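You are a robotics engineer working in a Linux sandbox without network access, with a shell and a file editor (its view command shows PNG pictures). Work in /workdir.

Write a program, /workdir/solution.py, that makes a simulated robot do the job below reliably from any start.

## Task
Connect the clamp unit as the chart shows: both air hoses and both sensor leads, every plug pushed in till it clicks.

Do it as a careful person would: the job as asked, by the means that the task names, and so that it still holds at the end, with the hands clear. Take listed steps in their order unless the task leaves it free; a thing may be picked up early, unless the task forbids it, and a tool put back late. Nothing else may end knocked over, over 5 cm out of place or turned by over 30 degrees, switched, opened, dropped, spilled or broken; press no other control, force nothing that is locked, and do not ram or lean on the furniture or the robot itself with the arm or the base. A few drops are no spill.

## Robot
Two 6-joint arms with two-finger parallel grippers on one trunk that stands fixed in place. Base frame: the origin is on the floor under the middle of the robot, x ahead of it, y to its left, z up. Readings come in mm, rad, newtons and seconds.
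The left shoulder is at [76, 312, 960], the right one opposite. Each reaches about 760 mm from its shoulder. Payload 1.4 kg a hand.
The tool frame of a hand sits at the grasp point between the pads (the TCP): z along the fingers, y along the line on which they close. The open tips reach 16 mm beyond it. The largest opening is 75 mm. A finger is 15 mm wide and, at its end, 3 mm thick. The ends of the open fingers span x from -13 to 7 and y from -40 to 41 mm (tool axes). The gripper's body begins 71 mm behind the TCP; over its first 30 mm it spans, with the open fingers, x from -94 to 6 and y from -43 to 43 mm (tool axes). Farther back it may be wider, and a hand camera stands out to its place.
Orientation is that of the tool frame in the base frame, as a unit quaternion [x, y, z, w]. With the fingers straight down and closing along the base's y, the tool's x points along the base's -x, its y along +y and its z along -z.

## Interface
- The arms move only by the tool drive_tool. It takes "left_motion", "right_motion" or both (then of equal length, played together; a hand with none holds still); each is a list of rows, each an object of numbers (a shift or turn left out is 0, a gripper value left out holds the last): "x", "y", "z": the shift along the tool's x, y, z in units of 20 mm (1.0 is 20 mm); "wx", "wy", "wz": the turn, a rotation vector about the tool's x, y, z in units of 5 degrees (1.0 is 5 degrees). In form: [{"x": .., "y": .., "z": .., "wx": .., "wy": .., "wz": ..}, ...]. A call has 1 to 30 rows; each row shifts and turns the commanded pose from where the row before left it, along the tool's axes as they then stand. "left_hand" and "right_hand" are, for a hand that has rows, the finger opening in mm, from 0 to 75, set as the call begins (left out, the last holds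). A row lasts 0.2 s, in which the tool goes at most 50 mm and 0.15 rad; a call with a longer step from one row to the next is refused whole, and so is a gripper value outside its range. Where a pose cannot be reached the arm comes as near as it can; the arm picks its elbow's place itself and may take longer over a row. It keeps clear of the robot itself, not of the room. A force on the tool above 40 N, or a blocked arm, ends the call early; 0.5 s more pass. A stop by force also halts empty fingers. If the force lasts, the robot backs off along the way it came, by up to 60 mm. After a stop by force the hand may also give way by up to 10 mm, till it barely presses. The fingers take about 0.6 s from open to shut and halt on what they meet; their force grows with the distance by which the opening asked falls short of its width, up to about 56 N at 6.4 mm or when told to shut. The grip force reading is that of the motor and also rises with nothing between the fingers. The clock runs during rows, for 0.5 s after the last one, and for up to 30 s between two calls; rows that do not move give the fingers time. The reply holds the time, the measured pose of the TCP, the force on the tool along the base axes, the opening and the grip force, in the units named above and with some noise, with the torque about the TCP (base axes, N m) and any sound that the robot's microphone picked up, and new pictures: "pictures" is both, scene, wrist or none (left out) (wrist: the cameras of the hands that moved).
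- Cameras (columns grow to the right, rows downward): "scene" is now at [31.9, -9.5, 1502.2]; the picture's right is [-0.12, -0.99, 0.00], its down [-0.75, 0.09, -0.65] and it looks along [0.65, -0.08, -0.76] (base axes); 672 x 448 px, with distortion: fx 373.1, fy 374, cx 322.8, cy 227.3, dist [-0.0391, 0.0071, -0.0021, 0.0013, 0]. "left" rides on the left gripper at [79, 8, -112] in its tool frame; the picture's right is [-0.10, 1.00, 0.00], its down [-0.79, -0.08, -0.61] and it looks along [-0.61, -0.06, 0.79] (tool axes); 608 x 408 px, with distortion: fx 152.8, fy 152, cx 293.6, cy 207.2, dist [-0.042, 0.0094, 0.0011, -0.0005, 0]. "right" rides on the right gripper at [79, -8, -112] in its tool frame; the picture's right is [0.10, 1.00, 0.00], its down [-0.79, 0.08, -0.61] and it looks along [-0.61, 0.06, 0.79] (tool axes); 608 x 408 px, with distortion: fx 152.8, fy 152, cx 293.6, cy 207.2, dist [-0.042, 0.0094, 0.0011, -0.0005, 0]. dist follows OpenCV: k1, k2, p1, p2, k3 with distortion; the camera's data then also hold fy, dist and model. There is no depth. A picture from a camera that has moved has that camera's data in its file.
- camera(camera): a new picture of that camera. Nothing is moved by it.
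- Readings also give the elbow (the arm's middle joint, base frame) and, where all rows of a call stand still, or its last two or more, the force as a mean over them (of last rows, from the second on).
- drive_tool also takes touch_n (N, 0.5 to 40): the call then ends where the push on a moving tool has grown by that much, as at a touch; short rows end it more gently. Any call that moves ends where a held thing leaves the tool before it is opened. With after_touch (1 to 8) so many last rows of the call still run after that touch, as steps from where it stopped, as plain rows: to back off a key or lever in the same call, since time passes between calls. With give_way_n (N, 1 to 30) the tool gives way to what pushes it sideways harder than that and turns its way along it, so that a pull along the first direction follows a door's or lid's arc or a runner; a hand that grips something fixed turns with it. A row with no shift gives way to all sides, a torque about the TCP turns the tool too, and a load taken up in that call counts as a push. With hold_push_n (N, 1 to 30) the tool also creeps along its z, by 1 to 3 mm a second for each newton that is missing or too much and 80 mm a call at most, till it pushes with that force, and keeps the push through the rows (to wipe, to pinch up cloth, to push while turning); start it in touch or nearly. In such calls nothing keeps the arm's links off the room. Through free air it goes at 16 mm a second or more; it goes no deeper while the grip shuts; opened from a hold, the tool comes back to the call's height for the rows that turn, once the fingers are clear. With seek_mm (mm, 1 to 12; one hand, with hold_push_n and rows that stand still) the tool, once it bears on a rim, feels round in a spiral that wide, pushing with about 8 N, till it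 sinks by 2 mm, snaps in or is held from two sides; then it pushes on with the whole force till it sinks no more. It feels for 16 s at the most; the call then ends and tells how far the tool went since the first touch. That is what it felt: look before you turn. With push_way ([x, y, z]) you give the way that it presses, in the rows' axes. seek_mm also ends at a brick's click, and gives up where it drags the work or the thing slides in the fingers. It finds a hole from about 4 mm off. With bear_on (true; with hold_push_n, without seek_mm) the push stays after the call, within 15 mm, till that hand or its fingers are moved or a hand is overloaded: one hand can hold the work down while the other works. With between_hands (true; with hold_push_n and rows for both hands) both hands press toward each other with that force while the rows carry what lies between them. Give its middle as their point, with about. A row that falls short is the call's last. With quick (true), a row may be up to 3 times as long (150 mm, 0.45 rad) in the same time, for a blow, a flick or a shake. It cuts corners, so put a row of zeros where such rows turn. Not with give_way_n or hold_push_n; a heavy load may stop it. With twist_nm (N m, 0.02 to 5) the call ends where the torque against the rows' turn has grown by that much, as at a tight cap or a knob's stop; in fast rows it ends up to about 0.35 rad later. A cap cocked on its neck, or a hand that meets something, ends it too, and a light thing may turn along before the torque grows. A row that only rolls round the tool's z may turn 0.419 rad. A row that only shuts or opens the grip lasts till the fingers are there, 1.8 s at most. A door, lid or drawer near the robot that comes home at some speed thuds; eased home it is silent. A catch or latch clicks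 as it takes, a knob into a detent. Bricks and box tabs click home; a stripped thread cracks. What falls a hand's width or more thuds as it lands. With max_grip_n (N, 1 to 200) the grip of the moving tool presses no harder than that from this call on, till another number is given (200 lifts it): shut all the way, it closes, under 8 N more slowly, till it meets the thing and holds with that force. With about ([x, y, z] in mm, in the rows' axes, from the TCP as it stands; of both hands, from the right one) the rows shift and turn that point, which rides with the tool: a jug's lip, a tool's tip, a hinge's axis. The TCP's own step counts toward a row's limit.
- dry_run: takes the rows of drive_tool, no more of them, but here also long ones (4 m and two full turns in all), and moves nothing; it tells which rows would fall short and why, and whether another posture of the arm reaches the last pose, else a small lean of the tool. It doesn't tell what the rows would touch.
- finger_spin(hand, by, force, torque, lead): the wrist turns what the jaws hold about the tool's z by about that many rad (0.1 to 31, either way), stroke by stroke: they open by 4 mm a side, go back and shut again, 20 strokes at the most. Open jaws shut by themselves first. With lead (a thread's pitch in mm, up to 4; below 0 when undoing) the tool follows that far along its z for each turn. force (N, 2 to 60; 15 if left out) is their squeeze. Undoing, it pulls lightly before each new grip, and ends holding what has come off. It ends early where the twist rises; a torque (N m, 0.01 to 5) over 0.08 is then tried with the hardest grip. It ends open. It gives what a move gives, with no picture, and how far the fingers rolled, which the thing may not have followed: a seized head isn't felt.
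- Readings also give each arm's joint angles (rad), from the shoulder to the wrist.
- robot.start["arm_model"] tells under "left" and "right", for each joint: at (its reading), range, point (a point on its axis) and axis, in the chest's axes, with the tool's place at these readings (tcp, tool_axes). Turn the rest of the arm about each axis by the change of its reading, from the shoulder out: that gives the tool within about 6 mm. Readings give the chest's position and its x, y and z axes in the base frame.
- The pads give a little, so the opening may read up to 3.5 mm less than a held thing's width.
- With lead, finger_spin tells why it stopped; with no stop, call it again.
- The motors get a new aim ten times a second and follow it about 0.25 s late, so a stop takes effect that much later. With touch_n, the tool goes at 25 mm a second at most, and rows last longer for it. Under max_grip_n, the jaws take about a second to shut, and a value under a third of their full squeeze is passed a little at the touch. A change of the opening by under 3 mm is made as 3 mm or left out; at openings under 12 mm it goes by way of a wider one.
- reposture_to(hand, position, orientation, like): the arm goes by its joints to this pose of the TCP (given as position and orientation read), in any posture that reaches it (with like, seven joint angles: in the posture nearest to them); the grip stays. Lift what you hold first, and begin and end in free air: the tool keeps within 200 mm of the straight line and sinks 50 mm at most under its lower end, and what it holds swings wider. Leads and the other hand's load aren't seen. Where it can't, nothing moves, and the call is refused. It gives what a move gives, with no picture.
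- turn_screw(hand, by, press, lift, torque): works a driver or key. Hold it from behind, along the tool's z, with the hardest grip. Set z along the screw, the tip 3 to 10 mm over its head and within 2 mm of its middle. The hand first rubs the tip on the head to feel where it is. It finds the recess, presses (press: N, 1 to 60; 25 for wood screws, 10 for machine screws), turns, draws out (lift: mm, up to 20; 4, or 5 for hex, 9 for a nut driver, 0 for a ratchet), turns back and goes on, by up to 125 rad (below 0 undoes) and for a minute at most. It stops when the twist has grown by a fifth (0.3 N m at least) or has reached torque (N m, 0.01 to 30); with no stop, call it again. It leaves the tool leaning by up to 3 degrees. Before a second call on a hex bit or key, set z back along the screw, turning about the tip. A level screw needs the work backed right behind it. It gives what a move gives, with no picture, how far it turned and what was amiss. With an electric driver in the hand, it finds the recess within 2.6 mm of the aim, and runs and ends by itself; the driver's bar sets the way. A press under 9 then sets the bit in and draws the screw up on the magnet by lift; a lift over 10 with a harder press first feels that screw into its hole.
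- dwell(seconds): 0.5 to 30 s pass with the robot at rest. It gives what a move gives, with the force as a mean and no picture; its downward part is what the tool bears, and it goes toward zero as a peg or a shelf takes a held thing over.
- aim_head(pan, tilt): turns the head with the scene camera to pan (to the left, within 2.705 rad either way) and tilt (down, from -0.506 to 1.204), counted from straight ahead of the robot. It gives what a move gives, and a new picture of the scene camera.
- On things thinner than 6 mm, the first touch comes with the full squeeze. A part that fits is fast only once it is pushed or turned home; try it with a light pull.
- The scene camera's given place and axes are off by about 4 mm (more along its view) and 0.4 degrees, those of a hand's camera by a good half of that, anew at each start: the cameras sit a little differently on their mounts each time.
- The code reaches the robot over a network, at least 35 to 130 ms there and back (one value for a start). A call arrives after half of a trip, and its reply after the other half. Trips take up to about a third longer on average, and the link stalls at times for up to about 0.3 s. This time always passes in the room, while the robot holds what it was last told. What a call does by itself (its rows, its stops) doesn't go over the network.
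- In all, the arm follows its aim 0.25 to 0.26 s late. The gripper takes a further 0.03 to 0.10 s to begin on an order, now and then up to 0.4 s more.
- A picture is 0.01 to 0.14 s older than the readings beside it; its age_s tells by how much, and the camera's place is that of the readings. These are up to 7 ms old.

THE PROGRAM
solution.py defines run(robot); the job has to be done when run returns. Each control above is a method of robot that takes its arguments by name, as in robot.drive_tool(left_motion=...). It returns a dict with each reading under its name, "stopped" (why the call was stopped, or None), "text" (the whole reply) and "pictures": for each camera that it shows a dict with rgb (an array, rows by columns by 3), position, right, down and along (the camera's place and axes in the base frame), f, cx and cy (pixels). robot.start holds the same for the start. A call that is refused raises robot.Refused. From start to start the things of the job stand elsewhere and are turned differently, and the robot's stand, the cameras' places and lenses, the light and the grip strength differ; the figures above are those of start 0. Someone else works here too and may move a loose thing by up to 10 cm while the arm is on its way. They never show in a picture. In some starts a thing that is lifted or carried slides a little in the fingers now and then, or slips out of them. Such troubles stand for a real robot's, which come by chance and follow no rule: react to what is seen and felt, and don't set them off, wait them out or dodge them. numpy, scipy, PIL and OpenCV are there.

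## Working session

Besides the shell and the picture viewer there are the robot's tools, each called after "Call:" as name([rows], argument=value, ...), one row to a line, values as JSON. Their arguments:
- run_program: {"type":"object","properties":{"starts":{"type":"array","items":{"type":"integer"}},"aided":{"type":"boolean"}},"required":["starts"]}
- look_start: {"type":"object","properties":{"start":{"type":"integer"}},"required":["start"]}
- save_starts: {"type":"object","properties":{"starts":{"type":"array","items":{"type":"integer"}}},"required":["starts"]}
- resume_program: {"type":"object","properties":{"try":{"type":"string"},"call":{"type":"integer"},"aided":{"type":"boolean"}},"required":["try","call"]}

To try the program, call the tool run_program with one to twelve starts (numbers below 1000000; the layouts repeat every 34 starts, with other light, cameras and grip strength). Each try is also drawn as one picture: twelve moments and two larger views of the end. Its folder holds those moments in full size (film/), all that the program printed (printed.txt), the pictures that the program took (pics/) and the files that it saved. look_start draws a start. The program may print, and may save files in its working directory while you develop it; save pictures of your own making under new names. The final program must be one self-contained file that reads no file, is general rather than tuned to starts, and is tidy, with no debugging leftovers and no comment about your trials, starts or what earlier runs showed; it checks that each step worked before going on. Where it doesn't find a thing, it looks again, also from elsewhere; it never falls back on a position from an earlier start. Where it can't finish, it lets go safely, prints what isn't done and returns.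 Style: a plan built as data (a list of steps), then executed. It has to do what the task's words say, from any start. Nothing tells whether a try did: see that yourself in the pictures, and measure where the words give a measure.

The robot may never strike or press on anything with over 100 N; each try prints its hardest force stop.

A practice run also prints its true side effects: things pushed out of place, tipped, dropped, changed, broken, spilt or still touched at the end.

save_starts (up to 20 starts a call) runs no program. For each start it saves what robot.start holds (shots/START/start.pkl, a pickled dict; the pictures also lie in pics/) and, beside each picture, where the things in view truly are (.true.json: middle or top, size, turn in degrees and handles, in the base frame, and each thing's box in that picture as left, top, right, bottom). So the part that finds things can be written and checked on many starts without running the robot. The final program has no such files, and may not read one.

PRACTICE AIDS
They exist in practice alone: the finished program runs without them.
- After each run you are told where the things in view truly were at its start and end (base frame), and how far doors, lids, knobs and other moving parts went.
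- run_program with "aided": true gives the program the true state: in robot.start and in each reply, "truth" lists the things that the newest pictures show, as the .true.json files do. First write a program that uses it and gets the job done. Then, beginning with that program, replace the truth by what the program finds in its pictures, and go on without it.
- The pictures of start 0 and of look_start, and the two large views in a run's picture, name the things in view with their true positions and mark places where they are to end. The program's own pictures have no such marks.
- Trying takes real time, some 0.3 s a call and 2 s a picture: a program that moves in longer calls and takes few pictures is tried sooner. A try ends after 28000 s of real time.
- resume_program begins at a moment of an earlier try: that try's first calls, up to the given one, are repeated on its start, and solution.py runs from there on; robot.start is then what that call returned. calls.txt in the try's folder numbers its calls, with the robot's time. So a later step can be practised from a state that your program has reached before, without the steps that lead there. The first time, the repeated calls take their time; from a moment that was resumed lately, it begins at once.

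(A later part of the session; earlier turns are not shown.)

```bash
cd /workdir; cat src/p5_plan.py; cat dev/dbg.py
```

```text
# ---------------------------------------------------------------- choosing grips and places

Grip = namedtuple("Grip", "arm backward lean skew")
OPENING = 35.0
HOVER = 65.0
FINGER_HEEL = np.array([5.5, 0.0, 16.0])  # what meets the bench first
BACK_WALL = (200, 330, -800, 800, 0, 900)
LOOP_DEPTH = 170.0  # how far the bend of a lead that lies in a U is behind its plugs
LOOP_WIDTH = 90.0
DRAW = 80.0  # how much shorter a straight lead gets from side to side as one end is bent to its socket


def socket_at(name):
    return np.array(SOCKETS[name][0], float)


def before_socket(name, depth):
    """The pose of a plug whose tip is that deep in the socket."""
    return pose(socket_at(name) + (depth - TIP) * EX)


def hand_for(plug, grip, height=0.0):
    """The hand's pose with its fingers round a lying plug, or that much higher."""
    heading = heading_of(plug[:3, 0]) + np.pi * grip.backward + grip.skew
    rotation = attitude(heading, grip.lean)
    place = plug[:3, 3] - 6 * grip.backward * plug[:3, 0] - rotation @ FINGER_TIP
    place[2] = plug[2, 3] - PLUG_RADIUS - (rotation @ FINGER_HEEL)[2] + height
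    return pose(place, rotation)


def hand_points(mount):
    """Points all over the hand, its fingers open round a plug."""
    corners = np.vstack([FINGER, FINGER_ROOT, (-8.5, 2, 16)]) + OPENING / 2 * EY
    finger = np.vstack([corners[3] + share * (corners - corners[3]) for share in (0.25, 0.5, 0.75, 1)])
    palm = np.stack(np.meshgrid(np.linspace(-94, 6, 5), np.linspace(-43, 43, 5), (-71, -100, -140)), -1)
    camera = mount[:3, 3] + np.stack(np.meshgrid(*[(-17, 0, 17)] * 3), -1)
    return np.vstack([finger, finger * MIRROR, palm.reshape(-1, 3), camera.reshape(-1, 3)])


def obstacles(taken):
    """Boxes round the unit, the chart, the wall and the plugs in the sockets that are taken."""
    plugs = [(-70, 0, y - 7, y + 7, z - 12, z + 7) for _, y, z in map(socket_at, taken)]
    return np.vstack([BOXES, CHART, BACK_WALL, *plugs])


def clearance(points, boxes):
    points = np.asarray(points, float)[:, None]
    return norm(np.maximum(np.maximum(boxes[:, 0::2] - points, points - boxes[:, 1::2]), 0)).min()


def grip_cost(plug, grip, boxes):
    """How awkward the grip is: infinite where the hand cannot get there."""
    free = clearance(carry(hand_for(plug, grip), hand_points(grip.arm.mount)), boxes)
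    if free < 4:
        return np.inf
    room = min(grip.arm.solve(hand_for(plug, grip, height))[1] for height in (0, HOVER))
    if room < 0.05:
        return np.inf
    return abs(grip.lean / DEG - 28) / 8 + abs(grip.skew) / (6 * DEG) + max(0, 15 - free) / 3 + max(0, 0.2 - room) * 15


def grips(arms, backward):
    return [Grip(arm, backward, lean * DEG, skew * DEG)
            for arm in arms for lean in (28, 35, 42) for skew in (0, -9, 9, -18, 18)]


def best_grip(plug, socket, arms, boxes):
    """The cost and the grip with which the plug can be taken and put into the socket."""
    best = (np.inf, None)
    for grip in grips(arms, False):
        if abs(grip.skew) / (6 * DEG) < best[0]:
            room = grip.arm.solve(hand_for(before_socket(socket, PIN_LENGTH), grip._replace(skew=0)))[1]
            cost = grip_cost(plug, grip, boxes) + max(0, 0.3 - room) * 15 if room > 0.06 else np.inf
            best = min(best, (cost, grip), key=lambda option: option[0])
    return best


def best_backward_grip(plug, arms, boxes):
    return min(((grip_cost(plug, grip, boxes), grip) for grip in grips(arms, True)), key=lambda option: option[0])


def in_loop(plug, partner):
    """Whether the two plugs lie side by side, the lead between them in a U."""
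    return partner is not None and plug[:3, 0] @ partner[:3, 0] > -0.2 and norm(plug[:3, 3] - partner[:3, 3]) < 220


def socket_cost(lead, plug, partner, socket, taken):
    """Of a lead with both ends loose, how bad it is to begin by putting this plug into that socket."""
    y = socket_at(socket)[1]
    other = next(socket_at(name)[1] for name in lead.sockets if name != socket)
    if not in_loop(plug, partner):
        middle = partner[1, 3] if partner is not None else plug[1, 3] - 100 * plug[1, 0]
        return 4 * (abs(y) > abs(other)) if (other - y) * (middle - plug[1, 3]) > 0 else 30
    side = np.sign(carry(inverse(plug), partner[:3, 3])[1])
    room = min((abs(y + side * LOOP_WIDTH - socket_at(name)[1]) for name in taken), default=np.inf)
    return max(0, 65 - room) / 4 + (side * (other - y) < 0) * (10 if lead.air else 2)


def held_at(x, y, z, heading):
    return pose((x, y, z), turn(heading * EZ))


def route(plug, partner, socket, taken, first):
    """The poses through which a plug goes from the bench to its socket, and those back to the bench."""
    (x, y, _), heading = plug[:3, 3], heading_of(plug[:3, 0])
    front = before_socket(socket, -20)
    x1, y1, z1 = front[:3, 3]

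    def passes(y0, margin=30):
        return any(min(y0, y1) - margin < socket_at(name)[1] < max(y0, y1) + margin for name in taken)

    if in_loop(plug, partner) and first:
        high = 220 if passes(y) else 80
        there = [held_at(x, y, 70, heading), held_at(min(x, -30), y, min(high, 120), 0),
                 held_at(x1, y, high, 0), held_at(x1, y1, high, 0)]
        return there + [front], [held_at(-80, y1, z1, 0), held_at(-80, y1, 20, 0)]
    if first and abs(np.sin(heading)) > 0.7 and x < -15:
        # The lead is drawn along the unit past the socket and bent on the way back,
        # so that its far end stays where it is and is not swung over the bench's edge.
        side = np.sign(heading)
        z = 85 if passes(y1 + side * DRAW) or passes(y) else z1
        bend = [held_at(-43, y1 + side * DRAW * (1 - max(0, (angle - 20) / 70) ** 1.5), z, side * (90 - angle) * DEG)
                for angle in range(0, 91, 15)]
        return [held_at(x, y, z, heading), *bend], [*bend[::-1], held_at(-60, bend[0][1, 3], 20, side * np.pi / 2)]
    z = 150 if x > -15 and abs(y) < 340 else 95
    there = [held_at(x, y, z, heading), held_at(x1, y1, z, 0)]
    if x > -15 and abs(y) >= 340:
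        there.insert(1, held_at(-40, y, z, heading))
    return there + [front], [front, *there[::-1], held_at(x, y, 20, heading)]


def turned_place(plug, partner, grip, boxes):
    """Where to lay down a plug that is held backward so that it can then be taken forward."""
    ends, bend = np.array([(TIP, 0, 0), (-24, 0, 0)]), np.zeros((0, 3))
    if in_loop(plug, partner):
        side = np.sign(carry(inverse(plug), partner[:3, 3])[1]) * LOOP_WIDTH * EY
        ends = np.vstack([ends, ends + side])
        bend = np.array([back * EX + share * side for back in (-70, -120, -LOOP_DEPTH) for share in (0, 1)])
    options = []
    for x in np.arange(-120, 121, 20):
        for y in plug[1, 3] + np.arange(-140, 141, 20):
            bearing = heading_of((x, y, 0) - grip.arm.shoulder)
            for angle in np.array([-100, -90, -80, 80, 90, 100]) * DEG:
                place = lying_at((x, y), bearing + angle)
                if on_bench(carry(place, ends), 45).all() and on_bench(carry(place, bend), -30).all():
                    free = clearance(carry(place, np.vstack([ends, bend])), boxes)
                    if free > 25:
                        swing = abs(wrap(bearing + angle - heading_of(plug[:3, 0])))
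                        options.append((norm(place[:3, 3] - plug[:3, 3]) / 100 + swing / 2 + max(0, 50 - free) / 20
                                        + (angle * grip.arm.side > 0), place))
    best = (np.inf, None)
    for cost, place in sorted(options, key=lambda option: option[0])[:150]:
        if cost < best[0]:
            cost += sum(grip_cost(place, grip._replace(backward=way, skew=0), boxes) for way in (True, False))
            best = min(best, (cost, place), key=lambda option: option[0])
    return best[1]


# ================= development only
import pickle as _pk, time as _tm
np.set_printoptions(precision=2, suppress=True, linewidth=200)
_LOG = []
def say(*a):
    with open('dbg.txt', 'a') as f: print(*a, file=f)
def deg6(e): return np.round(np.asarray(e) * [1, 1, 1, 1 / DEG, 1 / DEG, 1 / DEG], 1)
class Spy:
    def __init__(s, robot): s.r = robot; s.start = robot.start; s.Refused = robot.Refused; s.n = 0; s.truth = robot.start.get('truth')
    def __getattr__(s, name):
        def call(**k):
            rep = getattr(s.r, name)(**k); s.n += 1
            if rep.get('truth'): s.truth = rep['truth']
            _LOG.append((name, k, {a: b for a, b in rep.items() if a != 'pictures'}))
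            for c, p in rep.get('pictures', {}).items():
                _pk.dump({a: b for a, b in p.items() if a != 'rgb'}, open(f'c{s.n:03d}_{c}.pk', 'wb'))
            return rep
        return call
def dump_log(): _pk.dump(_LOG, open('log.pkl', 'wb'))
def extra(rep): return [l for l in rep['text'].split('\n') if not any(l.startswith(p) for p in ('left_', 'right_', 'chest', 'head', 'time_s', 'left joints', 'right joints'))]
def show(arm, tag=''):
    r = arm.reply
    say(arm.robot.n, tag, 't', r['time_s'], 'at', arm.where[:3, 3], 'lag', deg6(gap(arm.command, arm.read)), 'F', arm.reading('contact_force'), 'w', arm.reading('width'), arm.reading('gripper_force'), extra(r))
def true_plugs(robot, unit, colour):
    return [(carry(inverse(unit), t['centre']), t['yaw'], t['tilt']) for t in robot.truth if 'plug' in t['name'] and colour in t['name']]
def p5(p): return np.round(np.r_[p[:3,3],-np.arcsin(p[2,0])/DEG,heading_of(p[:,0])/DEG],1)
def say_truth(job, lead):
    if job.robot.truth: say('   truth', [(np.round(c), y, t) for c, y, t in true_plugs(job.robot, job.unit, lead.name.split()[0])])
def say_held(job, view, held):
    if job.robot.truth:
        P = view.hand @ held
        c = [(carry(inverse(job.unit), t['centre']), t['yaw'], t['tilt']) for t in job.robot.truth if 'plug' in t['name']]
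        if c:
            c = min(c, key=lambda t: norm(t[0] - P[:3, 3])); say('   true held', np.round(c[0] - carry(P, 4.5 * EX)), c[1], c[2])
```

```bash
cd /workdir; cat src/p6_job.py
```

```text
# ---------------------------------------------------------------- the job

GOOD_MATCH = 0.87
FLEX = 0.2  # mm that the hand gives for each newton, unseen by the readings
AIM_OFFSETS = [(0, 0), (0, 2), (0, -2), (0, 4)]
SEARCH_PLACES = [(-90, y, 0) for y in (0, 150, 300, 450, -150, -300, -450)] + [(60, 450, 0), (60, -450, 0)]


def in_fingers(plug):
    """The pose, in the hand's frame, that a plug takes as the pads shut on it."""
    along = unit_vector(plug[:3, 0] * [1, 0, 1])
    up = np.cross(along, EY) * np.sign(along[0]) * -1
    return pose(plug[:3, 3] * [1, 0, 1], np.c_[along, np.cross(up, along), up])


class Job:
    def __init__(self, robot):
        self.robot = robot
        self.arms = [Arm(robot, name) for name in ("left", "right")]
        self.unit = self.head = None
        self.seated = {}  # the lead in each socket that is done

    # -------- looking

    def park(self, arm):
        rest = arm.frame @ pose((230, arm.side * 470, 1000), attitude(0, 0))
        if norm(gap(arm.command, rest)[:3]) > 30:
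            above = nudged(arm.command, np.r_[0, 0, max(0, arm.frame[2, 3] + 900 - arm.command[2, 3]), 0, 0, 0])
            arm.follow([above, rest], stride=45)
            lag = gap(arm.command, arm.read)
            if norm(lag[:3]) > 6 or norm(lag[3:]) > 1.5 * DEG:
                say("resync", deg6(lag))  # DEV
                arm.command = arm.read

    def head_view(self):
        for arm in self.arms:
            self.park(arm)
        view = View(self.robot.camera(camera="scene")["pictures"]["scene"])
        balance(view, self.head)
        view.pose = self.head
        return view

    def find_unit(self):
        for arm in self.arms:
            self.park(arm)
        for pan, tilt in ((0, 1.0), (0.15, 0.95), (-0.15, 0.95), (0, 0.8)):
            view = View(self.robot.aim_head(pan=pan, tilt=tilt)["pictures"]["scene"])
            self.unit = find_unit(view)
            if self.unit is not None:
                self.head = view.pose
                for arm in self.arms:
                    arm.set_frame(self.unit)
                say("unit", self.unit[:3, 3], heading_of(self.unit[:3, 0]) / DEG)  # DEV
                return
        raise Trouble("the clamp unit is not in view")

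    def learn_arms(self):
        """Looks at the unit with each hand, to learn how far the hands are from their readings."""
        for arm in self.arms:
            for y, heading in ((150, 0), (230, -50)):
                arm.move(pose((-90, arm.side * y, 130), attitude(arm.side * heading * DEG, 28 * DEG)),
                         opening=OPENING, picture=True)
                view = arm.look()
                show(arm, "learn %.2f %s" % (view.share, deg6(arm.error.at(arm.joints))))  # DEV
            self.park(arm)

    def sightings(self, view, lead, **where):
        """What may be loose plugs of the lead in the view, best first, each with its match."""
        for name in self.seated:
            view.hide(carry(before_socket(name, PIN_LENGTH), np.vstack([p for p, _ in plug_pieces(lead)])), view.pose, 1)
        found = find_plugs(view, lead, **where)
        say("   found", lead.name, [(p5(p), round(float(m), 2)) for p, m in found if m > 0.7][:3])  # DEV
        return found

    def inspect(self, lead, place):
        """The lead's plugs that a hand's camera sees round a place on the bench."""
        arm = self.arms[int(place[1] < 0)]
        for other in self.arms:
            if other is not arm:
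                self.park(other)
        spot = np.array([min(place[0], -40 if abs(place[1]) < 400 else 60) - 30, place[1], 140])
        arm.move(pose(spot, attitude(heading_of(spot - arm.shoulder) / 2, 15 * DEG)), opening=75, picture=True)
        view = arm.look()
        show(arm, "inspect %.2f" % view.share)  # DEV
        return [plug for plug, match in self.sightings(view, lead, near=np.array(place), radius=120) if match > GOOD_MATCH]

    def loose_plugs(self, lead, count):
        """Finds that many loose plugs of the lead: with the head and, failing that, with the hands."""
        found = self.sightings(self.head_view(), lead)
        say_truth(self, lead)  # DEV
        plugs = [plug for plug, match in found if match > GOOD_MATCH + 0.04][:count]
        doubtful = [plug[:3, 3] for plug, match in found[len(plugs):] if match > 0.65][:3]
        for place in doubtful + ([] if plugs else SEARCH_PLACES):
            if len(plugs) >= count:
                break
            for plug in self.inspect(lead, place):
                if all(norm(plug[:3, 3] - other[:3, 3]) > 20 for other in plugs):
                    plugs.append(plug)
        return plugs[:count]

    # -------- taking a plug

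    def hover(self, lead, plug, grip):
        """Looks at the plug from just above. Gives it as seen from there, and the hand's pose."""
        arm = grip.arm
        for other in self.arms:
            if other is not arm:
                self.park(other)
        above = hand_for(plug, grip, HOVER)
        high = [pose((*m[:2, 3], max(m[2, 3], 160)), m[:3, :3]) for m in (arm.where, above)]
        arm.move(*high, above, opening=OPENING, picture=True)
        view = arm.look()
        show(arm, "hover %.2f" % view.share)  # DEV
        for seen, match in self.sightings(view, lead, near=plug[:3, 3], radius=45, count=4):
            if match > GOOD_MATCH and norm(seen[:3, 3] - plug[:3, 3]) < 30 and seen[:3, 0] @ plug[:3, 0] > 0.9:
                return seen, view.hand
        raise Trouble(f"the plug of the {lead.name} is not where it was")

    def touch_down(self, arm):
        """Lowers the hand till the bench bears it. The joints' friction can feel like a touch."""
        for _ in range(4):
            height = arm.read[2, 3]
            if not arm.shift((0, 0, -35), touch_n=3.5, stride=5, settle=0):
                raise Trouble("the fingers did not meet the bench")
            say("     down", round(arm.read[2, 3] - height, 1), arm.force)  # DEV
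            if arm.force[2] > 3 or height - arm.read[2, 3] < 0.8:
                return

    def take(self, lead, plug, grip):
        """Grips the plug. Gives its pose in the hand's frame."""
        arm = grip.arm
        plug, hand = self.hover(lead, plug, grip)
        arm.shift(gap(hand, hand_for(plug, grip, 14)), stride=25)
        for _ in range(3):
            self.touch_down(arm)
            view = arm.look()
            sunk = -carry(view.hand, FINGER_HEEL)[2]
            show(arm, "touch %.2f sunk %.1f" % (view.share, sunk))  # DEV
            view.pose, hand = (nudged(m, np.r_[0, 0, sunk, 0, 0, 0]) for m in (view.pose, view.hand))
            plug, match = fit_plug([view], lead, lying_at(plug[:2, 3], heading_of(plug[:3, 0])), LYING * [1, 1, 0.3, 0.3, 1])
            miss = gap(hand, hand_for(plug, grip))
            say("   between", p5(plug), round(match, 2), "miss", deg6(miss))  # DEV
            if match < (0.45 if grip.backward else 0.75):
                raise Trouble(f"the plug of the {lead.name} is not between the fingers")
            if abs(miss[:3] @ plug[:3, 0]) < 4 and abs(miss[:3] @ plug[:3, 1]) < 4:
                break
            arm.shift((0, 0, 9), settle=0)
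            arm.shift(miss * [1.2, 1.2, 0, 0, 0, 1], stride=10)
        else:
            raise Trouble("the fingers did not get round the plug")
        arm.grip(0, picture=True)  # DEV
        show(arm, "shut")  # DEV
        self.check_held(arm)
        return in_fingers(inverse(hand) @ plug)

    def check_held(self, arm):
        if not 10.5 < arm.reading("width") < 15.5:
            raise Trouble("the plug is not in the fingers")

    def bring(self, arm, held, *places, **options):
        """Moves the held plug through these poses."""
        arm.move(*[place @ inverse(held) for place in places], **options)
        self.check_held(arm)

    def let_go(self, arm):
        arm.grip(OPENING)
        arm.shift((0, 0, 70), settle=0)

    def lay_down(self, arm, held, *places):
        self.bring(arm, held, *places, stride=20)
        self.touch_down(arm)
        self.let_go(arm)

    def turn_round(self, lead, plug, partner, grip):
        """Lays a plug that points at the robot down sideways, where it can be taken from behind."""
        arm = grip.arm
        place = turned_place(plug, partner, grip, obstacles(self.seated))
        if place is None:
            raise Trouble(f"no room to turn the {lead.name} round")
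        say("turn round to", p5(place))  # DEV
        held = self.take(lead, plug, grip)
        start = arm.where @ held
        self.lay_down(arm, held, *[nudged(m, np.r_[0, 0, z, 0, 0, 0]) for m, z in ((start, 110), (place, 110), (place, 14))])

    # -------- plugging in

    def push_in(self, arm, held, socket, offset):
        """One go at the socket from just before it. Tells whether the plug clicked."""
        tip = carry(held, TIP * EX)
        self.bring(arm, held, nudged(before_socket(socket, -12), np.r_[0, offset, 0, 0, 0]), stride=10)
        for depth in (-9, -6):
            goal = nudged(before_socket(socket, depth), np.r_[0, offset, 0, 0, 0]) @ inverse(held)
            arm.shift(gap(arm.where, goal), stride=5, settle=2, picture=depth == -6)
        view = arm.look()
        show(arm, "front %.2f tip %s" % (view.share, carry(view.hand, tip) - socket_at(socket)))  # DEV
        say_held(self, view, held)  # DEV
        if not view.anchored:
            raise Trouble(f"the hand's camera does not make out socket {socket}")
        error = gap(arm.read, view.hand)
        rotation = turn(-error[3:]) @ goal[:3, :3]

        def tip_place():
            return carry(nudged(arm.read, error), tip) - socket_at(socket) + FLEX * min(arm.force[0], 0) * EX

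        arm.clicked = False
        for _ in range(10):
            miss = gap(nudged(arm.read, error), goal) * 0.6
            miss[1:3] = 0.6 * (offset - tip_place()[1:]) - np.cross(miss[3:], arm.read[:3, :3] @ tip)[1:]
            miss[0] = 2.0 if tip_place()[0] < -4.5 or norm(offset - tip_place()[1:]) < 1.0 or tip_place()[0] > 0 else 1.0
            arm.shift(miss, stride=4, settle=2)
            say("     feel", tip_place(), arm.force)  # DEV
            if tip_place()[0] > 2 or (arm.force[0] < -4 and tip_place()[0] > -3):
                break
        for force in (6, 8, 10, 12, 15, 18, 21, 23, 25, 27, 29, 31, 33):
            arm.press(force, tip, rotation)
            say("     push", force, tip_place(), arm.force, deg6(gap(nudged(arm.read, error), goal))[3:], extra(arm.reply))  # DEV
            if arm.clicked or (force >= 12 and tip_place()[0] < 3) or tip_place()[0] > 20:
                break
        for force in [f for f in (12, 4, 0) if f < force]:
            arm.press(force, tip, rotation)
        say("     eased", tip_place(), arm.force, arm.clicked)  # DEV
        return arm.clicked

    def plug_in(self, lead, plug, partner, socket, grip):
        arm = grip.arm
        held = self.take(lead, plug, grip)
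        say("   held", held[:3, 3], held[:3, 0])  # DEV
        there, back = route(arm.where @ held, partner, socket, self.seated, lead not in self.seated.values())
        self.bring(arm, held, *there, stride=20, picture=True)
        arm.look()
        for offset in AIM_OFFSETS:
            if self.push_in(arm, held, socket, np.array(offset, float)):
                self.seated[socket] = lead
                self.let_go(arm)
                return
            arm.shift((-12, 0, 0), stride=4)
        self.lay_down(arm, held, *back)
        raise Trouble(f"the plug did not click into socket {socket}")

    def release(self, arm):
        """Puts whatever the hand holds on the bench, and takes the hand away."""
        if arm.reading("width") < 20:
            if arm.reading("width") > 3:
                here = arm.where
                if abs(here[1, 3]) < 360:
                    arm.move(pose((min(here[0, 3], -65), here[1, 3], here[2, 3]), here[:3, :3]), stride=15)
                arm.shift((0, 0, min(0, 35 - here[2, 3])), stride=15)
                arm.shift((0, 0, -35), touch_n=3, stride=5, settle=0)
            self.let_go(arm)

    def connect_end(self, lead):
        """Takes one loose plug of the lead to its socket; a plug that points the wrong way is turned first."""
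        free = [name for name in lead.sockets if name not in self.seated]
        plugs = self.loose_plugs(lead, len(free))
        if not plugs:
            raise Trouble(f"no loose plug of the {lead.name} is in view")
        boxes, options = obstacles(self.seated), []
        for plug, partner in zip(plugs, plugs[::-1] if len(plugs) == 2 else [None]):
            for socket in free:
                cost, grip = best_grip(plug, socket, self.arms, boxes)
                if len(free) == 2:
                    cost += socket_cost(lead, plug, partner, socket, self.seated)
                options.append((cost, plug, partner, socket, grip))
            cost, grip = best_backward_grip(plug, self.arms, boxes)
            inner = partner is None or abs(plug[1, 3]) < abs(partner[1, 3])
            options.append((cost + 12 + 4 * (not inner), plug, partner, None, grip))
        cost, plug, partner, socket, grip = min(options, key=lambda option: option[0])
        say("plan", lead.name, socket, grip.arm.name, grip.backward, grip.lean / DEG, grip.skew / DEG, np.array([o[0] for o in options]))  # DEV
        if cost == np.inf:
            raise Trouble(f"no hand can take a plug of the {lead.name}")
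        if grip.backward:
            self.turn_round(lead, plug, partner, grip)
        else:
            self.plug_in(lead, plug, partner, socket, grip)

    def connect(self, lead):
        """Gets both ends of the lead into their sockets, trying again where something goes wrong."""
        for _ in range(7):
            if all(name in self.seated for name in lead.sockets):
                return
            try:
                self.connect_end(lead)
            except Trouble as trouble:
                print(f"{lead.name}: {trouble}")
                say("TROUBLE", trouble)  # DEV
                for arm in self.arms:
                    self.release(arm)
                if "in view" in str(trouble) or "no hand" in str(trouble): break  # DEV
        raise Trouble(f"the {lead.name} is not connected")

    def retire(self):
        for arm in self.arms:
            self.park(arm)
        self.head_view()  # DEV


PLAN = [
    (Job.find_unit,),
    (Job.learn_arms,),
    (Job.connect, BLACK),
    (Job.connect, YELLOW),
    (Job.connect, BLUE),
    (Job.connect, GREEN),
    (Job.retire,),
]


def run(robot):
    robot = Spy(robot)  # DEV
    job = Job(robot)
    for action, *arguments in PLAN:
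        try:
            action(job, *arguments)
        except Trouble as trouble:
            print(f"Not done: {trouble}")
        finally:  # DEV
            dump_log()  # DEV
    print("seated", len(job.seated), sorted(job.seated))  # DEV
```

```bash
cd /workdir; cat build.sh; ls runs | tail -20; ls runs/018_start50; cat dev/pic.py dev/lg.py dev/ins.py dev/heads.py dev/t_heads.py dev/t_route.py dev/replay.py dev/layouts.py; python3 dev/lg.py runs/018_start41 '^(?! *(feel|push|down))' | cut -c1-220 | head -120
```

```text
#!/bin/bash
cd /workdir; cat "$@" > solution.py; python3 -c "import ast;ast.parse(open('solution.py').read())"
010_start5
011_start5
012_start5
013_start5
014_start5
015_start5
015_start7
016_start5
016_start7
017_start5
017_start7
018_start41
018_start46
018_start49
018_start50
018_start55
018_start57
019_start41
019_start46
019_start50
c003_scene.pk
c004_left.pk
c005_left.pk
c007_right.pk
c008_right.pk
c010_scene.pk
c011_left.pk
c014_left.pk
c015_left.pk
c016_left.pk
c019_left.pk
c038_scene.pk
c039_left.pk
c043_left.pk
c044_left.pk
c045_left.pk
c048_left.pk
c068_scene.pk
c069_right.pk
c073_right.pk
c074_right.pk
c075_right.pk
c078_right.pk
c094_scene.pk
c095_right.pk
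c099_right.pk
c100_right.pk
c101_right.pk
c104_right.pk
c121_scene.pk
c122_left.pk
c125_left.pk
c126_left.pk
c134_scene.pk
c135_left.pk
c139_left.pk
c140_left.pk
c142_left.pk
c145_left.pk
c168_scene.pk
c169_left.pk
c172_left.pk
c173_left.pk
c174_left.pk
c177_left.pk
c196_scene.pk
c197_right.pk
c200_right.pk
c201_right.pk
c209_scene.pk
c210_right.pk
c214_right.pk
c219_right.pk
c220_right.pk
c221_right.pk
c224_right.pk
c241_scene.pk
c242_right.pk
c243_right.pk
c244_right.pk
c245_right.pk
c247_scene.pk
c248_right.pk
c249_right.pk
c250_right.pk
c253_right.pk
c254_right.pk
c255_right.pk
c258_right.pk
c271_right.pk
c290_scene.pk
c291_right.pk
c292_right.pk
c293_right.pk
c295_left.pk
c297_right.pk
c300_right.pk
c302_scene.pk
c303_right.pk
c305_scene.pk
c306_right.pk
c308_scene.pk
calls.txt
dbg.txt
film
film.png
log.pkl
pics
printed.txt
solution.py
"""pic.py RUN cols scale n1 n2 ... : the pictures of these calls (or 'scene' for all head pictures), cropped."""
import glob,os,sys,cv2
sys.path.insert(0,'dev')
from sheet import sheet
def index(run):
    run='runs/'+run; pics={c:sorted(glob.glob(f'{run}/pics/*_{c}.png'),key=lambda f:int(os.path.basename(f).split('_')[0]))[1:] for c in ('left','right','scene')}; m={}
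    for f in sorted(glob.glob(f'{run}/c*.pk'),key=lambda f:int(os.path.basename(f)[1:].split('_')[0])):
        n,c=os.path.basename(f)[1:-3].split('_'); m[int(n)]=pics[c].pop(0)
    return m
def crop(f):
    im=cv2.imread(f)
    return im[110:330,90:590] if 'scene' in f else cv2.resize(cv2.rotate(im,cv2.ROTATE_180)[110:290,170:460],None,fx=1.22,fy=1.22,interpolation=cv2.INTER_CUBIC)
if __name__=='__main__':
    ims=[];lab=[]
    for a in sys.argv[3:]:
        if 'start' in a: m=index(a); run=a; continue
        for n in ([k for k in m if 'scene' in m[k]] if a=='scene' else [max(k for k in m if 'scene' in m[k] and k<=int(a[1:]))] if a[0]=='s' else [int(a)]):
            ims.append(crop(m[n])); lab.append(run[9:]+':'+str(n))
    sheet(ims,'tmp/a.png',int(sys.argv[1]),float(sys.argv[2]),lab)
import sys,re,pickle
run=sys.argv[1]; pat=sys.argv[2] if len(sys.argv)>2 else None
for l in open(f'runs/{run}/dbg.txt'):
    l=re.sub(r' +',' ',l.replace('array','').replace('((','(').rstrip()); l=re.sub(r'\["stopped in row.*as was asked.*','[touch]',l); l=re.sub(r' lag \[[^]]*\]','',l)
    if pat and not re.search(pat,l): continue
    print(l[:200])
import re,sys,glob,numpy as np
num=lambda s:[float(v) for v in re.findall(r'-?\d+\.?\d*(?:e-?\d+)?',s)]
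for f in sorted(glob.glob(f'runs/{sys.argv[1]}*/dbg.txt')):
    print(f[5:-8])
    for l in open(f):
        if l.startswith('plan'): name=l.split()[1]+' '+l.split()[3]
        elif l.startswith('   held'): held=num(l)[:3]
        elif ' front ' in l: fr=num(l.split('tip')[1])[:3]; feel=[]; push=[]
        elif 'feel' in l: feel.append(num(l))
        elif '  push' in l: push.append(num(l))
        elif 'eased' in l:
            c=[v[0] for v in feel if v[3]<feel[0][3]-2.5]
            print('  %-12s held %5.1f front %5.1f %4.1f %4.1f | feel %2d first %5s | '%(name,held[0],*fr,len(feel),'%.1f'%c[0] if c else '-')+' '.join('%.0f'%p[1] for p in push)+' | F %d %.0f'%(push[-1][0],-push[-1][4]),'yz',push[-1][2:4],l.split()[-1][0])
"""Caches the head pictures of aided runs with the true plugs (unit frame): tmp/heads_RUN.pk"""
import pickle,sys,glob,os; sys.path.insert(0,'dev')
exec(''.join(open(f).read() for f in sorted(glob.glob('src/p[1-3]*'))))
from camio import load
from pic import index
for run in sys.argv[1:]:
    L=pickle.load(open(f'runs/{run}/log.pkl','rb')); m=index(run); U=None; out=[]
    for n,f in m.items():
        if 'scene' not in f: continue
        if U is None: v=View(load(f)); U=find_unit(v); cam=v.pose
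        T=L[n-1][2].get('truth') or []
        out.append((n,f,[(t['name'].split()[0],carry(inverse(U),t['centre']),t['yaw'],t['tilt']) for t in T if 'plug' in t['name']]))
    pickle.dump((U,cam,out),open(f'tmp/heads_{run}.pk','wb'))
import pickle,sys,glob,os; sys.path.insert(0,'dev')
exec(open('solution.py').read())
from camio import load
say=lambda *a:None
tp=[];fp=[]
for f in sorted(glob.glob(f'tmp/heads_{sys.argv[1]}*.pk')):
    U,cam,out=pickle.load(open(f,'rb')); last={}
    for n,pf,T in out:
        job=Job.__new__(Job); job.seated={}
        for lead in (BLACK,YELLOW,BLUE,GREEN):
            for nm,c,_,_ in T:
                for s in lead.sockets:
                    if nm==lead.name.split()[0] and norm(c-socket_at(s)+18*EX)<22: job.seated[s]=lead
        for lead in (BLACK,YELLOW,BLUE,GREEN):
            t=[c for nm,c,_,_ in T if nm==lead.name.split()[0] and c[2]<30]
            if sum(s in job.seated for s in lead.sockets)==0 and lead is not next(l for l in (BLACK,YELLOW,BLUE,GREEN) if l not in job.seated.values()): continue
            key=(np.round(np.array(t)/5).tolist(),len(job.seated) if t else 0)
            if last.get(lead)==key: continue
            last[lead]=key
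            v=View(load(pf)); balance(v,cam); v.pose=cam
            found=job.sightings(v,lead)
            for c in t:
                m=max([m for p,m in found if norm(carry(p,4.5*EX)-c)<20],default=0); tp.append(m)
                if m<0.91: print('low ',f[10:-3],n,lead.name,np.round(c),round(m,2))
            for p,m in found:
                if all(norm(carry(p,4.5*EX)-c)>=20 for c in t):
                    fp.append(m)
                    if m>0.84: print('false',f[10:-3],n,lead.name,p5(p),round(m,2))
print(len(tp),np.percentile(tp,[0,5,25,50]),len(fp),np.sort(fp)[::-1][:20])
import pickle,sys,glob,time,json; sys.path.insert(0,'dev')
exec(open('solution.py').read())
L=pickle.load(open('tmp/layouts.pk','rb'))
for st,(U,cam,T) in L.items():
    if U is None: continue
    class R: start=pickle.load(open(f'shots/{st}/start.pkl','rb'))
    arms=[Arm(R,n) for n in ('left','right')]
    for a in arms: a.set_frame(U)
    s=''; taken=[]; t0=time.time()
    def test(lead,P,B):
        opts=[]
        for p,q in zip(P,P[::-1]):
            for so in lead.sockets:
                c,g=best_grip(p,so,arms,B); opts.append((c+socket_cost(lead,p,q,so,taken),p,q,so,g))
            c,g=best_backward_grip(p,arms,B); opts.append((c+12+4*(abs(p[1,3])>abs(q[1,3])),p,q,None,g))
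        c,p,q,so,g=min(opts,key=lambda o:o[0])
        if g.backward:
            pl=turned_place(p,q,g,B)
            if pl is None: return ' NOPLACE'
            side=np.sign(carry(inverse(p),q[:3,3])[1])
            return ' B%.0f'%c+(test(lead,[pl,pl@pose((0,side*92,0))],B) if in_loop(p,q) else '')
        held=inverse(hand_for(p,g._replace(skew=0)))@p
        there,back=route(p,q,so,taken,True); ms=[hand_for(p,g)]
        for w in there: ms+=g.arm.path(ms[-1],w@inverse(held),30)
        room=min(g.arm.solve(m)[1] for m in ms); free=min(clearance(carry(m,hand_points(g.arm.mount)),B) for m in ms)
        return ' %s:%s%.0f r%.2f f%.0f'%(so,g.arm.name[0],c,room,free)
    for lead in (BLACK,YELLOW,BLUE,GREEN):
        tr=[(carry(inverse(U),t['centre']),t['yaw']) for t in T if 'plug' in t['name'] and lead.name.split()[0] in t['name']]
        P=[]
        for (c,y),(c2,_) in zip(tr,tr[::-1]):
            h=(y+90)*DEG; ref=(c-c2) if lead in (BLACK,YELLOW) else -EX
            if level(h)@ref<0: h+=np.pi
            P.append(lying_at(c-4.5*level(h),h))
        s+=' |'+test(lead,P,obstacles(taken)); taken+=lead.sockets
    print(st,s)
"""Rebuilds the views of an earlier run."""
import pickle,sys,glob,os,time; sys.path.insert(0,'dev')
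exec(''.join(open(f).read() for f in sorted(glob.glob('src/p[1-4]*'))))
from camio import load
def views(run):
    st=int(run.split('start')[1]); L=pickle.load(open(f'runs/{run}/log.pkl','rb'))
    class R: start=pickle.load(open(f'shots/{st}/start.pkl','rb'))
    arms={n:Arm(R,n) for n in ('left','right')}
    pics={c:[f for f in sorted(glob.glob(f'runs/{run}/pics/*_{c}.png'))][1:] for c in ('left','right','scene')}
    U=None; out={}; last=None
    for i,(n,k,rep) in enumerate(L):
        if 'left_position' in rep: last=rep
        for c in pics:
            if not os.path.exists(f'runs/{run}/c{i+1:03d}_{c}.pk'): continue
            f=pics[c].pop(0); p=load(f)
            if c=='scene':
                v=View(p)
                if U is None:
                    U=find_unit(v); cam=v.pose
                    for a in arms.values(): a.set_frame(U)
                else: v.pose=cam; balance(v,cam)
            else:
                a=arms[c]; a.reply=dict(last,pictures={c:p}); v=a.look(); v.width=a.reading('width')
            v.f=f; v.n=i+1; v.U=U; v.truth=rep.get('truth'); out[os.path.basename(f)[:3]]=v
    return out
def overlay(v,lead,plugs,k=5,r=40,stain=False):
    c=v.project(plugs[0][:3,3]).astype(int); x0,y0=max(c[0]-r,0),max(c[1]-r,0)
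    im=np.clip(v.rgb*170,0,255)[...,::-1].astype(np.uint8)
    if stain: s=v.stained[lead]; im=np.dstack([s[...,0]*255,v.hidden*60,s[...,1]*255]).astype(np.uint8)
    z=cv2.resize(im[y0:y0+2*r,x0:x0+2*r],None,fx=k,fy=k,interpolation=cv2.INTER_CUBIC)
    for p,col in zip(plugs,((0,0,255),(0,255,255))):
        for pts,_ in plug_pieces(lead):
            cv2.polylines(z,[cv2.convexHull(np.rint((v.project(carry(p,pts))-[x0,y0]+.5)*k-.5).astype(np.int32))],True,col,1)
    return z if 'scene' in v.f else cv2.rotate(z,cv2.ROTATE_180)
if __name__=='__main__':
    for r in sys.argv[1:]: pickle.dump({k:v.__dict__ for k,v in views(r).items()},open(f'tmp/views_{r}.pk','wb'))
def cached(r):
    out={}
    for k,d in pickle.load(open(f'tmp/views_{r}.pk','rb')).items(): out[k]=View.__new__(View); out[k].__dict__=d
    return out
def p5(p): return np.r_[p[:3,3],-np.arcsin(p[2,0])/DEG,heading_of(p[:,0])/DEG]
import pickle,json,sys
exec(open('src/p1_geometry.py').read()+open('src/p2_unit.py').read())
out={}
for st in range(34):
    s=pickle.load(open(f'shots/{st}/start.pkl','rb')); v=View(s['pictures']['scene']); U=find_unit(v)
    T=json.load(open(f'shots/{st}/pics/000_scene.true.json'))
    if isinstance(T,dict): T=T['things']
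    out[st]=(U,v.pose,T)
pickle.dump(out,open('tmp/layouts.pk','wb'))Traceback (most recent call last):
  File "/workdir/dev/lg.py", line 3, in <module>
    for l in open(f'runs/{run}/dbg.txt'):
             ~~~~^^^^^^^^^^^^^^^^^^^^^^^
FileNotFoundError: [Errno 2] No such file or directory: 'runs/runs/018_start41/dbg.txt'
```

```bash
cd /workdir; python3 dev/lg.py 018_start41 '^(?! (feel|push|down))' | cut -c1-200 | head -130; cat runs/018_start41/printed.txt | tail -20
```

```text
unit [459.93 14.29 740. ] 0.32803604006487447
4 learn 0.83 [-2.6 -5.4 1.3 0.8 -0.5 1.9] t 12.6 at [-96.37 145.09 129.78] F [-1.9, 1.9, -0.2] w 35.0 0.1 []
5 learn 0.79 [-3.4 -5.1 0.2 0.4 0.7 2.3] t 15.6 at [-90.02 230.11 130.16] F [-2.3, -0.1, 0.2] w 35.0 0.0 []
7 learn 0.85 [-0.9 -7.3 -0.2 -0.9 -0.1 -0.8] t 21.9 at [ -94.88 -157.34 129. ] F [-2.2, 0.0, 0.4] w 35.0 0.0 []
8 learn 0.80 [-1.6 -6.8 -1.5 -0.8 0.6 -1. ] t 25.0 at [ -88.91 -231.84 129.7 ] F [-2.3, 0.8, 0.9] w 35.0 0.1 []
 found black hose [([-132.9, 71.7, 7.2, -0.8, -90.7]), 0.94), ([-127.8, 438. , 7.2, -1. , 89.5]), 0.93)]
 truth [([-122., 451., 7.]), -1.0, 90), ([-130., 72., 7.]), -1.0, 90)]
plan black hose OPEN left False 28.0 0.0 [ 0. 30. 12. 30. 4. 20.2]
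11 hover 0.75 t 35.4 at [-133.2 84.07 80.98] F [-0.5, 0.2, 0.8] w 35.0 0.1 []
 found black hose [([-133.2, 70.6, 7.2, -1.7, -91.4]), 0.95)]
14 touch 0.70 sunk -0.9 t 39.4 at [-134.55 77.66 17.76] F [0.6, 1.4, 3.7] w 35.0 0.0 [touch]
 between [-132.8 73.2 7.4 -0.7 -92.7] 0.94 miss [ 2.1 3. 0.2 -0. -0.5 -1.6]
15 shut t 41.5 at [-134.55 76.76 18.16] F [-0.3, 0.2, 0.4] w 12.7 51.1 []
 held [ 0.39 0. 10.28] [-0.89 -0. 0.46]
19 front 0.82 tip [-7.7 1.84 0.91] t 51.6 at [-43.62 61.47 59.84] F [0.9, -0.3, -0.1] w 12.7 50.8 []
 true held [ 6. 5. -1.] 91.0 90
 eased [11.57 0.07 1.72] [ 1.78 -1.23 -5.5 ] True
resync [-4.3 -1.3 4.4 1. -0.2 1.5]
 found black hose [([-125.8, 335.8, 7.2, -0.6, 72.3]), 0.94)]
 truth [([-120., 347., 7.]), -17.0, 90), ([-11., 66., 50.]), 89.0, 90)]
plan black hose 2 left False 28.0 0.0 [ 0. 15.93]
39 hover 0.82 t 89.3 at [-135.66 325.48 82.73] F [-0.1, 0.0, 0.6] w 34.7 0.0 []
 found black hose [([-126.8, 336.4, 7.2, -0.8, 73.2]), 0.95)]
42 touch 0.70 sunk -0.7 t 93.4 at [-131.08 329.44 17.37] F [0.3, -1.3, 4.0] w 34.7 0.0 [touch]
 between [-126.9 335.5 7.3 -0.6 73.8] 0.95 miss [ 1.9 -0.8 0.2 -1.1 -0.5 1. ]
43 shut t 95.5 at [-130.78 330.45 17.37] F [0.1, -0.7, -0.1] w 13.6 51.3 []
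 held [-1.88 -0. 11.68] [-0.88 0. 0.48]
47 front 0.72 tip [-6.92 -0.97 0.08] t 105.0 at [-45.18 274.26 59.3 ] F [-1.6, -0.5, 1.7] w 13.6 51.0 []
 true held [6. 6. 0.] -90.0 90
 eased [ 1.3 -0.24 1.64] [ 0.18 -0.4 -4.41] False
62 front 0.72 tip [-8. -1.45 1.34] t 128.7 at [-46.33 274.25 60.52] F [-1.6, -0.1, 0.8] w 13.6 50.3 []
 true held [6. 5. 1.] -90.0 90
 eased [12.53 0.4 2.82] [ 5.43 -0.85 -11.76] True
 found yellow lead [([-140.1, -408.6, 7.2, -0.1, -98.9]), 0.95), ([-82. , -42.3, 7.3, 0.4, 79.6]), 0.94), ([-121.8, -269.5, 7.2, 0. , -96.7]), 0.74)]
 truth [([-79., -32., 7.]), -9.0, 90), ([-140., -406., 7.]), -9.0, 90)]
plan yellow lead SWITCH right False 28.0 0.0 [30. 4. 17.33 0. 30. 14.69]
87 hover 0.60 t 173.6 at [-80.13 -52.69 82.1 ] F [-0.1, -1.1, 1.2] w 35.0 0.0 []
 found yellow lead [([-83.1, -42.5, 7.7, -0.9, 80.8]), 0.97)]
90 touch 0.45 sunk -0.2 t 177.3 at [-83.12 -49.99 16.92] F [-1.3, -1.4, 3.4] w 35.0 0.1 [touch]
 between [-82.9 -39.3 7.2 0.1 81.4] 0.97 miss [-0.9 3.3 -0. -0.4 -0.3 0.7]
91 shut t 179.6 at [-81.82 -50.1 16.92] F [-1.7, -1.0, -0.1] w 12.7 51.5 []
 held [-4.82 0. 13.44] [-0.88 0. 0.48]
95 front 0.75 tip [-4.6 -0.34 -0.14] t 190.3 at [-46.81 -9.88 58.62] F [0.4, 0.5, -0.4] w 12.7 50.9 []
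 true held [1. 6. 1.] -87.0 91
 eased [15.41 -1.6 -0.81] [1.02 1.9 2.12] True
resync [ 3.5 1.6 -0.8 -0.4 -1.1 -1.4]
 found yellow lead [([-117.3, -289.7, 7.2, -0.2, -72.3]), 0.94), ([-53. , -13.9, 7.2, -0.1, 16.5]), 0.9), ([-79.4, -22.3, 7.2, 0. , 34.3]), 0.78)]
 truth [([-11., -4., 50.]), -88.0, 91), ([-115., -288., 7.]), -162.0, 90)]
plan yellow lead X2 right False 28.0 0.0 [ 0. 13.5]
113 hover 0.75 t 224.2 at [-128.09 -282.74 84.19] F [-0.4, 0.0, 0.2] w 34.7 0.1 []
 found yellow lead [([-117.1, -289.3, 7.7, -0.9, -72.4]), 0.97)]
116 touch 0.60 sunk -0.3 t 228.3 at [-119.97 -284.45 16.58] F [0.9, 1.7, 4.7] w 34.7 0.0 [touch]
 between [-116.4 -290.5 7.2 0.1 -71.6] 0.96 miss [ 1.1 0.9 0. 0.6 -0.1 0.5]
117 shut t 230.4 at [-120.86 -285.15 16.9 ] F [1.6, 1.7, 0.6] w 12.7 51.3 []
 held [-1.61 0. 11.66] [-0.88 0. 0.48]
121 front 0.62 tip [-6.99 1.35 -0.68] t 239.8 at [ -45.48 -229.07 58.63] F [0.3, -0.1, 0.6] w 12.7 51.1 []
 true held [-0. 6. 1.] -91.0 90
 eased [15.65 -1.64 0.34] [ 3.09 0.9 -3.99] True
 found blue hose [([ 4.5, 446.9, 7.2, 0.7, -172.1]), 0.94), ([ 15.8, 372. , 7.2, 0.8, -171.9]), 0.94)]
 truth [([ 7., 454., 7.]), -82.0, 90), ([ 17., 378., 7.]), -82.0, 90)]
plan blue hose None left True 28.0 0.0 [inf inf 16. inf inf 12.]
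turn round to [ 60. 452. 7.2 -0. -70.3]
139 hover 0.66 t 274.6 at [ 7.36 364.55 79.11] F [-0.1, 0.9, 0.7] w 35.6 0.0 []
 found blue hose [([ 16.1, 373.3, 7. , 1.8, -171.4]), 0.96)]
142 touch 0.52 sunk 0.2 t 278.2 at [ 13.07 373.12 16.55] F [-1.5, -0.7, 4.5] w 35.3 0.1 [touch]
 between [ 14.9 373.9 7.2 0.2 -171.5] 0.91 miss [ 0.5 1.1 0. -0. 0. -0. ]
143 shut t 280.2 at [ 13.17 372.92 16.65] F [0.6, -0.1, -0.2] w 12.7 50.9 []
resync [ 4.8 -0.9 9.7 -0.6 1.6 -0.1]
 found blue hose [([-49.8, 426.3, 7.2, 0.9, -88.5]), 0.93), ([ 53.1, 441.9, 7.2, 0.8, -72.9]), 0.93)]
 truth [([-44., 429., 7.]), 2.0, 90), ([ 60., 445., 7.]), 17.0, 90)]
plan blue hose 4 left False 28.0 0.0 [18.7 6.2 12. 0. 22.5 17.5]
151 hover 0.79 t 303.8 at [ 41.7 446.75 82.46] F [0.2, 0.5, 0.1] w 34.7 0.0 []
 found blue hose [([ 54.5, 445.3, 7.8, -1. , -73.6]), 0.96)]
155 touch 0.90 sunk -0.7 t 309.1 at [ 53.46 449.47 17.46] F [0.1, 0.6, 1.6] w 34.7 0.1 [touch]
 between [ 53.8 446. 7.2 0.2 -72.9] 0.95 miss [-1.7 3.7 -0. 0.3 0.6 0.7]
160 touch 1.00 sunk -1.5 t 314.0 at [ 51.76 452.44 18. ] F [3.8, 0.7, 2.6] w 34.7 0.0 [touch]
 between [ 53.3 447.3 7.2 0.2 -72.8] 0.95 miss [-0.5 2.1 -0. 0.4 0.9 0.4]
161 shut t 316.1 at [ 49.46 452.06 18.1 ] F [0.6, -0.5, -0.5] w 12.7 51.7 []
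 held [-0.09 0. 10.9 ] [-0.88 0. 0.48]
166 front 0.70 tip [-6.23 0.41 0.35] t 330.4 at [-43.01 225.1 59.29] F [-0.4, -0.9, -0.3] w 12.7 50.9 []
 true held [5. 5. 0.] 89.0 90
 eased [13.7 0.73 1.73] [ 2.73 -0.86 -6.83] True
 found blue hose [([-53.3, 115.3, 7.2, 0. , -27.4]), 0.94)]
 truth [([-47., 119., 7.]), 64.0, 90), ([ -9., 231., 50.]), 90.0, 90)]
plan blue hose SHUT left False 28.0 0.0 [ 0. inf]
185 hover 0.68 t 365.1 at [-71.97 118.59 82.63] F [-0.3, 0.3, 1.3] w 34.7 0.0 []
 found blue hose [([-54.5, 114.8, 7.6, 0.6, -26.6]), 0.96)]
188 touch 0.45 sunk 0.3 t 369.2 at [-62.48 117.08 16.42] F [-2.3, 1.0, 4.9] w 34.7 0.1 [touch]
 between [-54.2 113.8 7.2 0.4 -26.8] 0.96 miss [ 1.6 0.1 -0. 0.1 -0.3 0.5]
189 shut t 371.2 at [-61.77 117.88 16.42] F [-0.6, -0.9, 6.2] w 13.6 50.8 []
 held [-3.39 0. 12.57] [-0.88 0. 0.47]
193 front 0.62 tip [-3.91 -0.98 0.89] t 378.8 at [-44.52 133.85 59.52] F [-0.7, -0.2, 0.7] w 13.6 50.9 []
 true held [3. 6. 1.] 90.0 91
 eased [14.87 0.8 0.2 ] [ 2.35 -1.86 -2.84] True
 found green lead [([ -8.9, -456.2, 7.2, 0.5, 141.8]), 0.95), ([ 37.9, -396.2, 7.2, 0.5, 141.1]), 0.95)]
 truth [([ 36., -387., 7.]), -128.0, 90), ([ -11., -447., 7.]), -128.0, 90)]
plan green lead None right True 28.0 0.0 [inf inf 16. inf inf 12.]
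turn round to [ 60. -436.2 7.2 -0. 75. ]
211 hover 0.53 t 413.3 at [ 30.98 -389.5 84.12] F [0.4, 0.5, 1.6] w 34.7 0.0 []
 found green lead [([ 37.8, -394.7, 7.3, 0.9, 142. ]), 0.96)]
214 touch 0.47 sunk 1.1 t 417.2 at [ 37.16 -396.74 15.64] F [0.9, -0.1, 5.6] w 34.7 0.2 [touch]
 between [ 40. -396.6 7.2 -0.1 142.1] 0.94 miss [1.6 1.1 0. 0.2 0.2 0.4]
215 shut t 419.2 at [ 37.66 -396.55 16.04] F [-1.5, 0.7, 0.6] w 12.7 51.4 []
 found green lead [([ 59.6, -436.9, 7.2, 0.5, 80.1]), 0.95), ([ -34. , -442.7, 7.2, 0.8, 91. ]), 0.95)]
 truth [([ 61., -427., 7.]), 172.0, 90), ([ -34., -432., 7.]), -177.0, 90)]
plan green lead X3 right False 28.0 -9.0 [ 5. 17. 12.26 4.48 9.98 16. ]
224 hover 0.47 t 444.2 at [ -39.92 -449.15 83.94] F [-0.4, 0.7, 1.4] w 34.7 0.1 []
 found green lead [([ -33.7, -438.6, 7.3, -0. , 93.1]), 0.97)]
228 touch 0.76 sunk 0.5 t 449.3 at [ -33.85 -447.49 16.24] F [1.3, -1.7, 3.9] w 34.7 0.1 [touch]
 between [ -34. -437.9 7.1 0.2 92.6] 0.96 miss [-0.9 2.1 -0.1 0. 0.2 -0.6]
229 shut t 451.3 at [ -34.85 -447.18 16.34] F [0.7, -0.9, 1.2] w 12.7 50.1 []
 held [-3.93 0. 12.92] [-0.88 0. 0.47]
234 front 0.59 tip [-4.25 1.34 0.94] t 462.9 at [ -45.1 -274.25 60.19] F [-2.1, -1.3, 0.3] w 12.7 51.6 []
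 true held [-0. 6. 1.] 90.0 91
 eased [15.38 -0.09 0.17] [ 1.99 0.35 -7.81] True
 found green lead [([ -66.5, -424.2, 7.3, -0.2, -37.3]), 0.96), ([ -48. , -290. , 7.2, 0.1, -5.9]), 0.87), ([-173.3, -305.1, 7.2, -0.6, 98.3]), 0.82)]
 truth [([ -62., -420., 7.]), 53.0, 90), ([ -12., -269., 50.]), 90.0, 90)]
plan green lead PART right False 28.0 0.0 [ 0. inf]
251 hover 0.46 t 494.3 at [ -74.9 -418.38 80.48] F [0.0, -0.4, 1.8] w 34.7 0.0 []
 found green lead [([ -65.2, -421.6, 7.6, -0.8, -37.3]), 0.97)]
254 touch 0.36 sunk 0.2 t 498.1 at [ -73.52 -417.67 16.52] F [-1.2, 1.0, 7.2] w 34.7 0.0 [touch]
 between [ -64.7 -422.9 7.2 0.2 -37.9] 0.96 miss [ 2.9 -0.6 -0. 0.4 0.1 -0.7]
255 shut t 500.2 at [ -72.41 -417.47 16.31] F [-1.3, 1.1, 0.5] w 13.3 50.7 []
 held [-4.42 0. 13.2 ] [-0.88 -0. 0.48]
259 front 0.61 tip [-4.41 1. 1.75] t 509.7 at [ -46.06 -103.99 60.61] F [-2.9, -1.4, 0.4] w 13.0 50.9 []
 true held [-0. 6. 1.] 90.0 90
 eased [15.64 -0.76 1.02] [ 3.9 1.68 -7.11] True
seated 8 ['2', '4', 'OPEN', 'PART', 'SHUT', 'SWITCH', 'X2', 'X3']
```

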